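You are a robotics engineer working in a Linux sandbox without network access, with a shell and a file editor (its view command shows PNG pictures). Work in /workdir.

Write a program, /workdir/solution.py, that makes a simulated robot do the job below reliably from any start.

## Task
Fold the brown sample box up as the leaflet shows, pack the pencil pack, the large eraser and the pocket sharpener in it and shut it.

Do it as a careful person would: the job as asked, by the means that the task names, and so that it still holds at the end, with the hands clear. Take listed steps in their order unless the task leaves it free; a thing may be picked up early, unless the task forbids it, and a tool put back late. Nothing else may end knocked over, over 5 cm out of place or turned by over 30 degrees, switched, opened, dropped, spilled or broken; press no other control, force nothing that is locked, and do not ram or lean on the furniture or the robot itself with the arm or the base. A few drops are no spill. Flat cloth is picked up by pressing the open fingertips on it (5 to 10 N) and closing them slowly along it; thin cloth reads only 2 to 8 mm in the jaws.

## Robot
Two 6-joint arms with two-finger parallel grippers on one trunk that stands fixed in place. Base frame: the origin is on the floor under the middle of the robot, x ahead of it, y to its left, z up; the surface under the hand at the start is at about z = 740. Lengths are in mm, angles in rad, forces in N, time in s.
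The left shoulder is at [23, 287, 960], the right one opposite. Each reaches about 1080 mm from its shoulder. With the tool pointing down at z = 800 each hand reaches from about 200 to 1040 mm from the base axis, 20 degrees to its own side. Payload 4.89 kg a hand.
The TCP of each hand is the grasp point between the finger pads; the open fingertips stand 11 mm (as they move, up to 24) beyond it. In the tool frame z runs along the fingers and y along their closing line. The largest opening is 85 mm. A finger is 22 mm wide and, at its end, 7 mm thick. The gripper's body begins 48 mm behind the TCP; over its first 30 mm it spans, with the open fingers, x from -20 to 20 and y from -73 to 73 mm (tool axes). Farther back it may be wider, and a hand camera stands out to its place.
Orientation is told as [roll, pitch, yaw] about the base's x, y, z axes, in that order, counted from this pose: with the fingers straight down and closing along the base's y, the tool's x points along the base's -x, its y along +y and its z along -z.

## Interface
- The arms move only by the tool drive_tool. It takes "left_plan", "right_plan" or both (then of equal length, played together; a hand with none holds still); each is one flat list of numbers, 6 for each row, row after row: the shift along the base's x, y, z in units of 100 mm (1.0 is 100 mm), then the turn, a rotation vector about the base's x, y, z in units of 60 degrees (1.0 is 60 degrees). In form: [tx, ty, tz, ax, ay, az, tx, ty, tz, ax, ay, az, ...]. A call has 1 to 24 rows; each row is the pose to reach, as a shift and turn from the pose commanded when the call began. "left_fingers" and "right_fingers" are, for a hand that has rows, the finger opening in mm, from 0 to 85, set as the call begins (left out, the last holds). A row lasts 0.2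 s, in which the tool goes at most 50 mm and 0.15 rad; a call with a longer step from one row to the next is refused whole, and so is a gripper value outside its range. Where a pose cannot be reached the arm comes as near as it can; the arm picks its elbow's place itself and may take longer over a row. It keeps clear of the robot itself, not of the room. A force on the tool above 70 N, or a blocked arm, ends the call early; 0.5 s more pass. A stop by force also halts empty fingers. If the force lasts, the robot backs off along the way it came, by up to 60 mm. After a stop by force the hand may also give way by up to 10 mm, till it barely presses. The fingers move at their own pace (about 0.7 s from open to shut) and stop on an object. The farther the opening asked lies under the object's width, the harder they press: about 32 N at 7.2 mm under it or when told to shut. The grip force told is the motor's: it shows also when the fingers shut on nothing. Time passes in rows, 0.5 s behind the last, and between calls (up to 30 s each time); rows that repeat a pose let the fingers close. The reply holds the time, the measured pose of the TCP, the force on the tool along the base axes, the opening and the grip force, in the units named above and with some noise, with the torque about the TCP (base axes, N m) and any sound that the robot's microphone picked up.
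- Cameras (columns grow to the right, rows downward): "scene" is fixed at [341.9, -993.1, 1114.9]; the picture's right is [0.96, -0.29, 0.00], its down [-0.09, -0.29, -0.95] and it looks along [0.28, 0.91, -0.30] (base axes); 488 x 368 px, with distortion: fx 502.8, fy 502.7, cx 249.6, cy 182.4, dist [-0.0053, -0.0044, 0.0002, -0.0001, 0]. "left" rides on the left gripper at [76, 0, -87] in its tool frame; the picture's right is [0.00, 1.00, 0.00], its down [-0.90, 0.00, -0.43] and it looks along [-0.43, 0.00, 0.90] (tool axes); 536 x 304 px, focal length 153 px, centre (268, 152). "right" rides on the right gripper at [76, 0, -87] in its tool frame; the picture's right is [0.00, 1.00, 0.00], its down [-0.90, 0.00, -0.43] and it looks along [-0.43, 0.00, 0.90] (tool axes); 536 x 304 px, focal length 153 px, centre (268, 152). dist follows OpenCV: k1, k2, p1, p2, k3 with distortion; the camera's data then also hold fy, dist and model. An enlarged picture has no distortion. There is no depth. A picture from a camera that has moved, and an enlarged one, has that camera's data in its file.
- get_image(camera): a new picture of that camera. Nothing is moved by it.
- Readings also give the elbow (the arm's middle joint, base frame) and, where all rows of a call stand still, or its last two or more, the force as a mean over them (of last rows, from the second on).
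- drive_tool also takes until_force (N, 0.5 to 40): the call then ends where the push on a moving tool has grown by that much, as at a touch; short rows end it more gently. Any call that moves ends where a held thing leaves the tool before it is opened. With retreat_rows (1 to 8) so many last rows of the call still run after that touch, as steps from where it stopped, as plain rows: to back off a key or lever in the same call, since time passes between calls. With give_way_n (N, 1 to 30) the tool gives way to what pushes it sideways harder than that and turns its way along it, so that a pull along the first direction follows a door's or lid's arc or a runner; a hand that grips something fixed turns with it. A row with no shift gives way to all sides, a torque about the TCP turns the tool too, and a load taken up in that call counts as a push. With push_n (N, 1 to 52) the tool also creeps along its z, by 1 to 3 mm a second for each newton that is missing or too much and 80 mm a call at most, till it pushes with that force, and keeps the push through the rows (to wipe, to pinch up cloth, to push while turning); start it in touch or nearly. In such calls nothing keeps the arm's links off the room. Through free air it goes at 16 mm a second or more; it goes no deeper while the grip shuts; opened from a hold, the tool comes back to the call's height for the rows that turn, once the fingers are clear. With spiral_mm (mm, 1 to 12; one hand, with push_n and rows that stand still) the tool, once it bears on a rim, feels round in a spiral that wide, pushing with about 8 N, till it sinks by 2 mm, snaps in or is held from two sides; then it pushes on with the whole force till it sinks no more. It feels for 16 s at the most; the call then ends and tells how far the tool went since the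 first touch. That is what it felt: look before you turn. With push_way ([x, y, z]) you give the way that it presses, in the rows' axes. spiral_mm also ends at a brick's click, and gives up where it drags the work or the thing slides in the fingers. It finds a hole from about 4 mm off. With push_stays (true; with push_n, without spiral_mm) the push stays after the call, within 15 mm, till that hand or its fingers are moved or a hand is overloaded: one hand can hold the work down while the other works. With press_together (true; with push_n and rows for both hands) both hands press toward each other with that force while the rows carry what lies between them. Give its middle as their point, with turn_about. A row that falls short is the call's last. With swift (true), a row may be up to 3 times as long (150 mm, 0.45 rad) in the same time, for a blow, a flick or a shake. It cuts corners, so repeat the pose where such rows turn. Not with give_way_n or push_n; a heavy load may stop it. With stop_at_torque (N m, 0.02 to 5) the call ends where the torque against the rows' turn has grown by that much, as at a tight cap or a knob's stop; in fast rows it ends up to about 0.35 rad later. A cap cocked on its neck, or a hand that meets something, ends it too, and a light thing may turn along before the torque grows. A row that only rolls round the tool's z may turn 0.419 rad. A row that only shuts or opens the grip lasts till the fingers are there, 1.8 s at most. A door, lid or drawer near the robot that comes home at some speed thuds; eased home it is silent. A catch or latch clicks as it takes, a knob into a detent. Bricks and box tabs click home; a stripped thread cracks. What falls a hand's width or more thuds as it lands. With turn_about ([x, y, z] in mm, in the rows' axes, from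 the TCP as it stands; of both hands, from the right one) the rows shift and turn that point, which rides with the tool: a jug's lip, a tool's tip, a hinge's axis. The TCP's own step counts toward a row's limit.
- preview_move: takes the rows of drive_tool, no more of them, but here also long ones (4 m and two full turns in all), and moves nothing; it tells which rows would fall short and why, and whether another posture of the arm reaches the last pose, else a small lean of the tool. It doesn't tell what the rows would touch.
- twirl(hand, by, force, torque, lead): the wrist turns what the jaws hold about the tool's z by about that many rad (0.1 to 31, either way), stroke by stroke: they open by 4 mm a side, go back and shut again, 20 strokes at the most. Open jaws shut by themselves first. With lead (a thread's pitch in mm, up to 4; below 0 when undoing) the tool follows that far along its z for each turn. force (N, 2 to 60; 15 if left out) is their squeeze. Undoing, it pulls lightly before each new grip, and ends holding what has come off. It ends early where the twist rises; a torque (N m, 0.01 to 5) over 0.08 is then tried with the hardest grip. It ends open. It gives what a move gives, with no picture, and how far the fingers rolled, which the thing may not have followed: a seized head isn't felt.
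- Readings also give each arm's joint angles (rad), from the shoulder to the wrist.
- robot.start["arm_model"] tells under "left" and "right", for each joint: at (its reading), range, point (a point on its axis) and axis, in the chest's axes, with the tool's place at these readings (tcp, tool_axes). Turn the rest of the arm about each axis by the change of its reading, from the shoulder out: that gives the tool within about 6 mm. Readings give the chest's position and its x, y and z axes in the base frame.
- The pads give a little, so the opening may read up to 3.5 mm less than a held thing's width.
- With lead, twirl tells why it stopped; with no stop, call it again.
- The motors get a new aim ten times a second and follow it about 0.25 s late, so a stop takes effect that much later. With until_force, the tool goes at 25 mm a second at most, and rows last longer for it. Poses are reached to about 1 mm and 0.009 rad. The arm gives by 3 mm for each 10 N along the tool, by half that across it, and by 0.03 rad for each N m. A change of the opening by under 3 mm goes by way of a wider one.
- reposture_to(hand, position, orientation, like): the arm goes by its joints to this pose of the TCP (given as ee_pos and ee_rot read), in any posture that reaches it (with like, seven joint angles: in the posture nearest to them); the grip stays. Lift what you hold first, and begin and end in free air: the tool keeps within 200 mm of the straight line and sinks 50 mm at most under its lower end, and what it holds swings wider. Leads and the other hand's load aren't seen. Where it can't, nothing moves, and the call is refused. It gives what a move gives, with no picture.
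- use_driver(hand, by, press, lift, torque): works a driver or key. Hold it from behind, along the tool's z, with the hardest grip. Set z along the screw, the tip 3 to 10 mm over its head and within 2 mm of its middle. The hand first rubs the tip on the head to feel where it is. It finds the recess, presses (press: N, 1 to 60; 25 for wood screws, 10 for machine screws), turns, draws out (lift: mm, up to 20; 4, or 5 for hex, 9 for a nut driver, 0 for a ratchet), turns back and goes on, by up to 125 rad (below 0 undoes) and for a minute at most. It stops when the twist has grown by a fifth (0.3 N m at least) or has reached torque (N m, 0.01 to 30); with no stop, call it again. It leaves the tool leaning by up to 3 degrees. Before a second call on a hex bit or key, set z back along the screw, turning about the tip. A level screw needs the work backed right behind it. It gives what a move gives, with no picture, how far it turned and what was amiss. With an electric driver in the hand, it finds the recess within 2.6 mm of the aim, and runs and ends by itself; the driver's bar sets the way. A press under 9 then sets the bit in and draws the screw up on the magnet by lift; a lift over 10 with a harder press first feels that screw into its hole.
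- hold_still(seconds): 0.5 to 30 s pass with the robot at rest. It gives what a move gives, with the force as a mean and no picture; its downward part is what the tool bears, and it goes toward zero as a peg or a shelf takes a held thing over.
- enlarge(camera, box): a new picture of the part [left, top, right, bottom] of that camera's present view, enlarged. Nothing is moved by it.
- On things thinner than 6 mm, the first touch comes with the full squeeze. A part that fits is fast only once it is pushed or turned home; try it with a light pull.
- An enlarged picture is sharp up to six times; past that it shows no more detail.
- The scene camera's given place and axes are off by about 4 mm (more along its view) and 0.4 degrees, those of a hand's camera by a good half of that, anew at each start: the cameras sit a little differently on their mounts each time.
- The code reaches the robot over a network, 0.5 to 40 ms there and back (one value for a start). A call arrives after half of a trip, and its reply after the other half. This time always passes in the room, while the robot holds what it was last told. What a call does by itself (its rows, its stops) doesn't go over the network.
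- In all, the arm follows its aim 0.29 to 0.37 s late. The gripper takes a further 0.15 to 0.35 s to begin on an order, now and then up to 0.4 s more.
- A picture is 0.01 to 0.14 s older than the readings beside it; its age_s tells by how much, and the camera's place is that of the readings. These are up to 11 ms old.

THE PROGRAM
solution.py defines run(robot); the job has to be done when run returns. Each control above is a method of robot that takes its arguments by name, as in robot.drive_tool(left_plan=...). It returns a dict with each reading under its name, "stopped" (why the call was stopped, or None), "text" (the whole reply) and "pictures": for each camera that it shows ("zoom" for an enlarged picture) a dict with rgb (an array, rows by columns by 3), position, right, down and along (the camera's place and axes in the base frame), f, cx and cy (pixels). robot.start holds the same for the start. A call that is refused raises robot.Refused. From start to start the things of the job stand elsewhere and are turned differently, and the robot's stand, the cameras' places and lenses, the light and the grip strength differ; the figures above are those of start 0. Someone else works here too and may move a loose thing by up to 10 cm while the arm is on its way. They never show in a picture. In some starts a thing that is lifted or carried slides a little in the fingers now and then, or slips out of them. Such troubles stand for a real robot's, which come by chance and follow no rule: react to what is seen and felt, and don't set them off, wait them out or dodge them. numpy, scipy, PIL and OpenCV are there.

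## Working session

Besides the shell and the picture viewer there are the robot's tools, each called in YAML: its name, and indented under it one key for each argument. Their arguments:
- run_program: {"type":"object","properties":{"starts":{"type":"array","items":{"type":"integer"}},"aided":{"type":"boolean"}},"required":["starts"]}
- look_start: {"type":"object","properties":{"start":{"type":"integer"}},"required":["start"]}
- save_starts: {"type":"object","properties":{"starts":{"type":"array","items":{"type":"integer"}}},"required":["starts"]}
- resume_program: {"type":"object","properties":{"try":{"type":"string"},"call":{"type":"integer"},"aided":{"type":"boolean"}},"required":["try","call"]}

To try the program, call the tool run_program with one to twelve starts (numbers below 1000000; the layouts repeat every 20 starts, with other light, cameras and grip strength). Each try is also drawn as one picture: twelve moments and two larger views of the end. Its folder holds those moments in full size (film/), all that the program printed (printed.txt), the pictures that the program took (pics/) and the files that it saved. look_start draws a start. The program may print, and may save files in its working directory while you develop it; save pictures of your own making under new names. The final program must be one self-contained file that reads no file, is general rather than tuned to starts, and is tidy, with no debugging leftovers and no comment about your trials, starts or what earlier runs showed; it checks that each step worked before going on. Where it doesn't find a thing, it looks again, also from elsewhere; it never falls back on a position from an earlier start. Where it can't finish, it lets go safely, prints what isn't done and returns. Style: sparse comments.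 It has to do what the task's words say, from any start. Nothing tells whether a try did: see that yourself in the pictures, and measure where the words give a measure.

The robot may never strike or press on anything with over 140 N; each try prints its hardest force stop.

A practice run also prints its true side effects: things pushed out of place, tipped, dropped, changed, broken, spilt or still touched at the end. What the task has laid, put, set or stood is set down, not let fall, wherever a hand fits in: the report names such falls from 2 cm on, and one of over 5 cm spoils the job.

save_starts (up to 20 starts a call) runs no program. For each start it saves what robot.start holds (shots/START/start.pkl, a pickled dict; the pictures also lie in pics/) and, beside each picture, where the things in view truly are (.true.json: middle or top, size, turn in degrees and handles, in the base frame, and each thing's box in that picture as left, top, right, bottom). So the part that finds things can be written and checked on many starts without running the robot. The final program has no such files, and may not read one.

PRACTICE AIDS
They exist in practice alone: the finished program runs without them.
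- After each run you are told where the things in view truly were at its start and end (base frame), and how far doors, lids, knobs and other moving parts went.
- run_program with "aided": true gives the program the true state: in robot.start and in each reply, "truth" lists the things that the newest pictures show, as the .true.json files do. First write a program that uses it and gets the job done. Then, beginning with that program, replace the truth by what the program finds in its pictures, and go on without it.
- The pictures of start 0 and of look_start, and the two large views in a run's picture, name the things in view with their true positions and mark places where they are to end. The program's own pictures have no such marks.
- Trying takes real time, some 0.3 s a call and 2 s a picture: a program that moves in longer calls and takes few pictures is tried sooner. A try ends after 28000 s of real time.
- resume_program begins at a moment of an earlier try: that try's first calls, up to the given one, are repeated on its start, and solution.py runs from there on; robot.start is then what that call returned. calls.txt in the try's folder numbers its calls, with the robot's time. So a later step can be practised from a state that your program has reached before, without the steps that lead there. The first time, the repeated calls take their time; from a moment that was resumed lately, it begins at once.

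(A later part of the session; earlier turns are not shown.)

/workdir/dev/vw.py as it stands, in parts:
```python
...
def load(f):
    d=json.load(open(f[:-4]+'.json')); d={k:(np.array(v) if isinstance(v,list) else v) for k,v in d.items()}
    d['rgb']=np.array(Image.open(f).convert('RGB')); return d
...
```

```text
truly, at the start (base frame, mm): brown sample box middle [595.0, -208.0, 741.0], turned 22.0 degrees; pencil pack middle [619.0, -516.0, 748.0], turned 125.0 degrees; brown sample box inside top [594.0, -207.0, 743.0], turned 22.0 degrees; large eraser middle [505.0, 227.0, 748.0], turned 0.0 degrees; pocket sharpener middle [672.0, 182.0, 749.0], turned -167.0 degrees; brown sample box inner wall middle [653.0, -357.0, 741.0], turned to -0.0 degrees (shut 90.0, open 0.0); brown sample box wall top middle [643.0, -332.0, 741.0], turned to -0.0 degrees (shut 90.0, open 0.0); brown sample box left front ear middle [506.0, -359.0, 741.0], turned to -0.0 degrees (shut 90.0, open 0.0); brown sample box front wall middle [633.0, -307.0, 741.0], turned to -0.0 degrees (shut 90.0, open 0.0); brown sample box lid flap middle [484.0, 73.0, 741.0], turned to 0.0 degrees (shut 90.0, open 0.0); brown sample box left side middle [466.0, -259.0, 741.0], turned to 0.0 degrees (shut 90.0, open 0.0); brown sample box right lid wing middle [637.0, 33.0, 741.0], turned to 0.0 degrees (shut 90.0, open 0.0); brown sample box lid middle [519.0, -17.0, 741.0], turned to 0.0 degrees (shut 90.0, open 0.0); brown sample box right front ear middle [762.0, -258.0, 741.0], turned to -0.0 degrees (shut 90.0, open 0.0); brown sample box right back ear middle [684.0, -60.0, 741.0], turned to 0.0 degrees (shut 90.0, open 0.0); brown sample box back wall middle [556.0, -110.0, 741.0], turned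 to -0.0 degrees (shut 90.0, open 0.0)
truly, at the end (base frame, mm): brown sample box middle [595.0, -208.0, 741.0], turned 22.0 degrees; pencil pack middle [619.0, -516.0, 748.0], turned 125.0 degrees; brown sample box inside top [594.0, -207.0, 743.0], turned 22.0 degrees; large eraser middle [505.0, 227.0, 748.0], turned 0.0 degrees; pocket sharpener middle [672.0, 182.0, 749.0], turned -167.0 degrees; brown sample box right lid wing middle [637.0, 33.0, 741.0], turned to 0.0 degrees (shut 90.0, open 0.0); brown sample box inner wall middle [653.0, -357.0, 741.0], turned to -0.0 degrees (shut 90.0, open 0.0); brown sample box wall top middle [643.0, -332.0, 741.0], turned to -0.0 degrees (shut 90.0, open 0.0); brown sample box left front ear middle [506.0, -359.0, 741.0], turned to -0.0 degrees (shut 90.0, open 0.0); brown sample box lid flap middle [484.0, 73.0, 741.0], turned to 0.0 degrees (shut 90.0, open 0.0); brown sample box front wall middle [633.0, -307.0, 741.0], turned to -0.0 degrees (shut 90.0, open 0.0); brown sample box right back ear middle [684.0, -60.0, 741.0], turned to 0.0 degrees (shut 90.0, open 0.0); brown sample box lid middle [519.0, -17.0, 741.0], turned to 0.0 degrees (shut 90.0, open 0.0); leaflet middle [898.0, -42.0, 873.0], turned -83.0 degrees; brown sample box right front ear middle [762.0, -258.0, 741.0], turned to -0.0 degrees (shut 90.0, open 0.0); brown sample box back wall middle [556.0, -110.0, 741.0], turned to -0.0 degrees (shut 90.0, open 0.0)
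truly, parts that move: brown sample box inner wall turns from 90 (shut) to 0 (open) degrees: -0 at the start, -0 to -0 on the way, -0 at the end; brown sample box wall top turns from 90 (shut) to 0 (open) degrees: -0 at the start, -0 to -0 on the way, -0 at the end; brown sample box left front ear turns from 90 (shut) to 0 (open) degrees: -0 at the start, -0 to -0 on the way, -0 at the end; brown sample box front wall turns from 90 (shut) to 0 (open) degrees: -0 at the start, -0 to -0 on the way, -0 at the end; brown sample box lid flap turns from 90 (shut) to 0 (open) degrees: 0 at the start, 0 to 0 on the way, 0 at the end; brown sample box left side turns from 90 (shut) to 0 (open) degrees: 0 at the start, 0 to 0 on the way, 0 at the end; brown sample box right lid wing turns from 90 (shut) to 0 (open) degrees: 0 at the start, 0 to 0 on the way, 0 at the end; brown sample box lid turns from 90 (shut) to 0 (open) degrees: 0 at the start, 0 to 0 on the way, 0 at the end

start 15: the program ran to its end; ended at 11 s after 12 calls; force stops 0; side effects: none; picture: runs/039_start15/film.png
truly, at the start (base frame, mm): brown sample box middle [581.0, 89.0, 741.0], turned -15.0 degrees; pencil pack middle [575.0, -313.0, 748.0], turned 36.0 degrees; brown sample box inside top [581.0, 91.0, 743.0], turned -15.0 degrees; large eraser middle [436.0, 435.0, 748.0], turned -168.0 degrees; pocket sharpener middle [650.0, 533.0, 749.0], turned 177.0 degrees; brown sample box inner wall middle [539.0, -66.0, 741.0], turned to -0.0 degrees (shut 90.0, open 0.0); brown sample box wall top middle [546.0, -40.0, 741.0], turned to -0.0 degrees (shut 90.0, open 0.0); brown sample box front wall middle [553.0, -13.0, 741.0], turned to -0.0 degrees (shut 90.0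, open 0.0); brown sample box lid flap middle [660.0, 381.0, 741.0], turned to 0.0 degrees (shut 90.0, open 0.0); brown sample box right front ear middle [686.0, -51.0, 741.0], turned to -0.0 degrees (shut 90.0, open 0.0); brown sample box left lid wing middle [512.0, 324.0, 741.0], turned to 0.0 degrees (shut 90.0, open 0.0); green t-shirt middle [509.0, 743.0, 773.0]; brown sample box left front ear middle [419.0, 21.0, 741.0], turned to -0.0 degrees (shut 90.0, open 0.0); brown sample box lid middle [635.0, 288.0, 741.0], turned to 0.0 degrees (shut 90.0, open 0.0); brown sample box right side middle [714.0, 53.0, 741.0], turned to 0.0 degrees (shut 90.0, open 0.0); brown sample box left side middle [447.0, 125.0, 741.0], turned to 0.0 degrees (shut 90.0, open 0.0)
truly, at the end (base frame, mm): brown sample box middle [581.0, 89.0, 741.0], turned -15.0 degrees; pencil pack middle [575.0, -313.0, 748.0], turned 36.0 degrees; brown sample box inside top [581.0, 91.0, 743.0], turned -15.0 degrees; large eraser middle [436.0, 435.0, 748.0], turned -168.0 degrees; pocket sharpener middle [650.0, 533.0, 749.0], turned 177.0 degrees; brown sample box lid flap middle [660.0, 381.0, 741.0], turned to 0.0 degrees (shut 90.0, open 0.0); green t-shirt middle [509.0, 743.0, 773.0]; brown sample box lid middle [635.0, 288.0, 741.0], turned to 0.0 degrees (shut 90.0, open 0.0); brown sample box left lid wing middle [512.0, 324.0, 741.0], turned to 0.0 degrees (shut 90.0, open 0.0); folded blue t-shirt middle [760.0, 785.0, 771.0], turned -89.0 degrees; brown sample box inner wall middle [539.0, -66.0, 741.0], turned to -0.0 degrees (shut 90.0, open 0.0); folded blue t-shirt middle [770.0, 789.0, 750.0], turned -91.0 degrees; brown sample box wall top middle [546.0, -40.0, 741.0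], turned to -0.0 degrees (shut 90.0, open 0.0); brown sample box right lid wing middle [759.0, 257.0, 741.0], turned to 0.0 degrees (shut 90.0, open 0.0); brown sample box right front ear middle [686.0, -51.0, 741.0], turned to -0.0 degrees (shut 90.0, open 0.0); brown sample box front wall middle [553.0, -13.0, 741.0], turned to -0.0 degrees (shut 90.0, open 0.0)
truly, parts that move: brown sample box inner wall turns from 90 (shut) to 0 (open) degrees: -0 at the start, -0 to -0 on the way, -0 at the end; brown sample box wall top turns from 90 (shut) to 0 (open) degrees: -0 at the start, -0 to -0 on the way, -0 at the end; brown sample box front wall turns from 90 (shut) to 0 (open) degrees: -0 at the start, -0 to -0 on the way, -0 at the end; brown sample box lid flap turns from 90 (shut) to 0 (open) degrees: 0 at the start, 0 to 0 on the way, 0 at the end; brown sample box right front ear turns from 90 (shut) to 0 (open) degrees: -0 at the start, -0 to -0 on the way, -0 at the end; brown sample box left lid wing turns from 90 (shut) to 0 (open) degrees: 0 at the start, 0 to 0 on the way, 0 at the end; brown sample box left front ear turns from 90 (shut) to 0 (open) degrees: -0 at the start, -0 to -0 on the way, -0 at the end; brown sample box lid turns from 90 (shut) to 0 (open) degrees: 0 at the start, 0 to 0 on the way, 0 at the end
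```

```bash
cd /workdir; ls -ld --time-style=full-iso runs/* | tail -11 | awk '{print $7,$9}'; ls runs/039*/ runs/039*/pics
```

```text
21:09:35.947272021 runs/038_start5
21:15:16.231272021 runs/039_start0
21:15:58.671272021 runs/039_start1
21:16:02.671272021 runs/039_start15
21:15:12.999272021 runs/039_start2
21:16:34.015272021 runs/039_start3
21:15:58.507272021 runs/039_start4
21:16:37.759272021 runs/039_start6
21:15:58.155272021 runs/039_start7
21:15:12.755272021 runs/039_start8
21:15:12.847272021 runs/039_start9
runs/039_start0/:
calls.txt
film
film.png
log.txt
looks.pkl
pics
printed.txt
solution.py

runs/039_start0/pics:
000_left.json
000_left.png
000_right.json
000_right.png
000_scene.json
000_scene.png
002_zoom.json
002_zoom.png
003_zoom.json
003_zoom.png
006_zoom.json
006_zoom.png
007_zoom.json
007_zoom.png
009_zoom.json
009_zoom.png
010_zoom.json
010_zoom.png
013_zoom.json
013_zoom.png
014_zoom.json
014_zoom.png

runs/039_start1/:
calls.txt
film
film.png
log.txt
looks.pkl
pics
printed.txt
solution.py

runs/039_start1/pics:
000_left.json
000_left.png
000_right.json
000_right.png
000_scene.json
000_scene.png
002_zoom.json
002_zoom.png
003_zoom.json
003_zoom.png
005_zoom.json
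005_zoom.png
007_zoom.json
007_zoom.png
009_zoom.json
009_zoom.png
010_zoom.json
010_zoom.png
013_zoom.json
013_zoom.png
014_zoom.json
014_zoom.png

runs/039_start15/:
calls.txt
film
film.png
log.txt
looks.pkl
pics
printed.txt
solution.py

runs/039_start15/pics:
000_left.json
000_left.png
000_right.json
000_right.png
000_scene.json
000_scene.png
002_zoom.json
002_zoom.png
003_zoom.json
003_zoom.png
006_zoom.json
006_zoom.png
007_zoom.json
007_zoom.png
009_zoom.json
009_zoom.png
010_zoom.json
010_zoom.png
013_zoom.json
013_zoom.png
014_zoom.json
014_zoom.png

runs/039_start2/:
calls.txt
film
film.png
log.txt
looks.pkl
pics
printed.txt
solution.py

runs/039_start2/pics:
000_left.json
000_left.png
000_right.json
000_right.png
000_scene.json
000_scene.png
002_zoom.json
002_zoom.png
003_zoom.json
003_zoom.png
006_zoom.json
006_zoom.png
007_zoom.json
007_zoom.png
009_zoom.json
009_zoom.png
010_zoom.json
010_zoom.png
013_zoom.json
013_zoom.png
014_zoom.json
014_zoom.png

runs/039_start3/:
calls.txt
film
film.png
log.txt
looks.pkl
pics
printed.txt
solution.py

runs/039_start3/pics:
000_left.json
000_left.png
000_right.json
000_right.png
000_scene.json
000_scene.png
002_zoom.json
002_zoom.png
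003_zoom.json
003_zoom.png
005_zoom.json
005_zoom.png
007_zoom.json
007_zoom.png
009_zoom.json
009_zoom.png
010_zoom.json
010_zoom.png
012_zoom.json
012_zoom.png
013_zoom.json
013_zoom.png

runs/039_start4/:
calls.txt
film
film.png
log.txt
looks.pkl
pics
printed.txt
solution.py

runs/039_start4/pics:
000_left.json
000_left.png
000_right.json
000_right.png
000_scene.json
000_scene.png
002_zoom.json
002_zoom.png
003_zoom.json
003_zoom.png
006_zoom.json
006_zoom.png
007_zoom.json
007_zoom.png
009_zoom.json
009_zoom.png
010_zoom.json
010_zoom.png
013_zoom.json
013_zoom.png
014_zoom.json
014_zoom.png

runs/039_start6/:
calls.txt
film
film.png
log.txt
looks.pkl
pics
printed.txt
solution.py

runs/039_start6/pics:
000_left.json
000_left.png
000_right.json
000_right.png
000_scene.json
000_scene.png
002_zoom.json
002_zoom.png
003_zoom.json
003_zoom.png
006_zoom.json
006_zoom.png
007_zoom.json
007_zoom.png
009_zoom.json
009_zoom.png
010_zoom.json
010_zoom.png
013_zoom.json
013_zoom.png
014_zoom.json
014_zoom.png

runs/039_start7/:
calls.txt
film
film.png
log.txt
looks.pkl
pics
printed.txt
solution.py

runs/039_start7/pics:
000_left.json
000_left.png
000_right.json
000_right.png
000_scene.json
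000_scene.png
002_zoom.json
002_zoom.png
003_zoom.json
003_zoom.png
006_zoom.json
006_zoom.png
007_zoom.json
007_zoom.png
009_zoom.json
009_zoom.png
010_zoom.json
010_zoom.png
012_zoom.json
012_zoom.png
013_zoom.json
013_zoom.png

runs/039_start8/:
calls.txt
film
film.png
log.txt
looks.pkl
pics
printed.txt
solution.py

runs/039_start8/pics:
000_left.json
000_left.png
000_right.json
000_right.png
000_scene.json
000_scene.png
002_zoom.json
002_zoom.png
003_zoom.json
003_zoom.png
006_zoom.json
006_zoom.png
007_zoom.json
007_zoom.png
009_zoom.json
009_zoom.png
010_zoom.json
010_zoom.png
012_zoom.json
012_zoom.png
013_zoom.json
013_zoom.png

runs/039_start9/:
calls.txt
film
film.png
log.txt
looks.pkl
pics
printed.txt
solution.py

runs/039_start9/pics:
000_left.json
000_left.png
000_right.json
000_right.png
000_scene.json
000_scene.png
002_zoom.json
002_zoom.png
003_zoom.json
003_zoom.png
005_zoom.json
005_zoom.png
006_zoom.json
006_zoom.png
009_zoom.json
009_zoom.png
010_zoom.json
010_zoom.png
013_zoom.json
013_zoom.png
014_zoom.json
014_zoom.png
```

```bash
cd /workdir
python3 - <<'E'
import pickle,glob,numpy as np,cv2
from PIL import Image
rows=[]
for s in (0,1,2,3,8):
    out,T=pickle.load(open(f'/workdir/runs/039_start{s}/looks.pkl','rb'))
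    if s==0: print([(t,h,p['rgb'].shape,round(p['f'],1),round(p['cx'],1),round(p['cy'],1)) for t,h,p,_ in out]); print(out[0][2].keys())
    ims=[cv2.resize(out[i][2]['rgb'],(400,240),interpolation=cv2.INTER_AREA) for i in (0,3,4,6,5)]
    rows.append(np.hstack(ims))
Image.fromarray(np.vstack(rows)).save('/workdir/view/v.png')
E
```

```text
[('a', 'left', (304, 536, 3), 152.6, 268.0, 152.0), ('a', 'right', (304, 536, 3), 152.6, 268.0, 152.0), ('b', 'left', (304, 536, 3), 152.6, 268.0, 152.0), ('b', 'right', (304, 536, 3), 152.6, 268.0, 152.0), ('large eraser', 'left', (304, 536, 3), 257.7, 268.0, 222.9), ('large eraser', 'right', (304, 536, 3), 257.7, 268.0, 222.9), ('pocket sharpener', 'left', (304, 536, 3), 257.7, 268.0, 222.9), ('pocket sharpener', 'right', (304, 536, 3), 257.7, 268.0, 222.9)]
dict_keys(['position', 'right', 'down', 'along', 'f', 'cx', 'cy', 'age_s', 'rgb'])
```

View /workdir/view/v.png

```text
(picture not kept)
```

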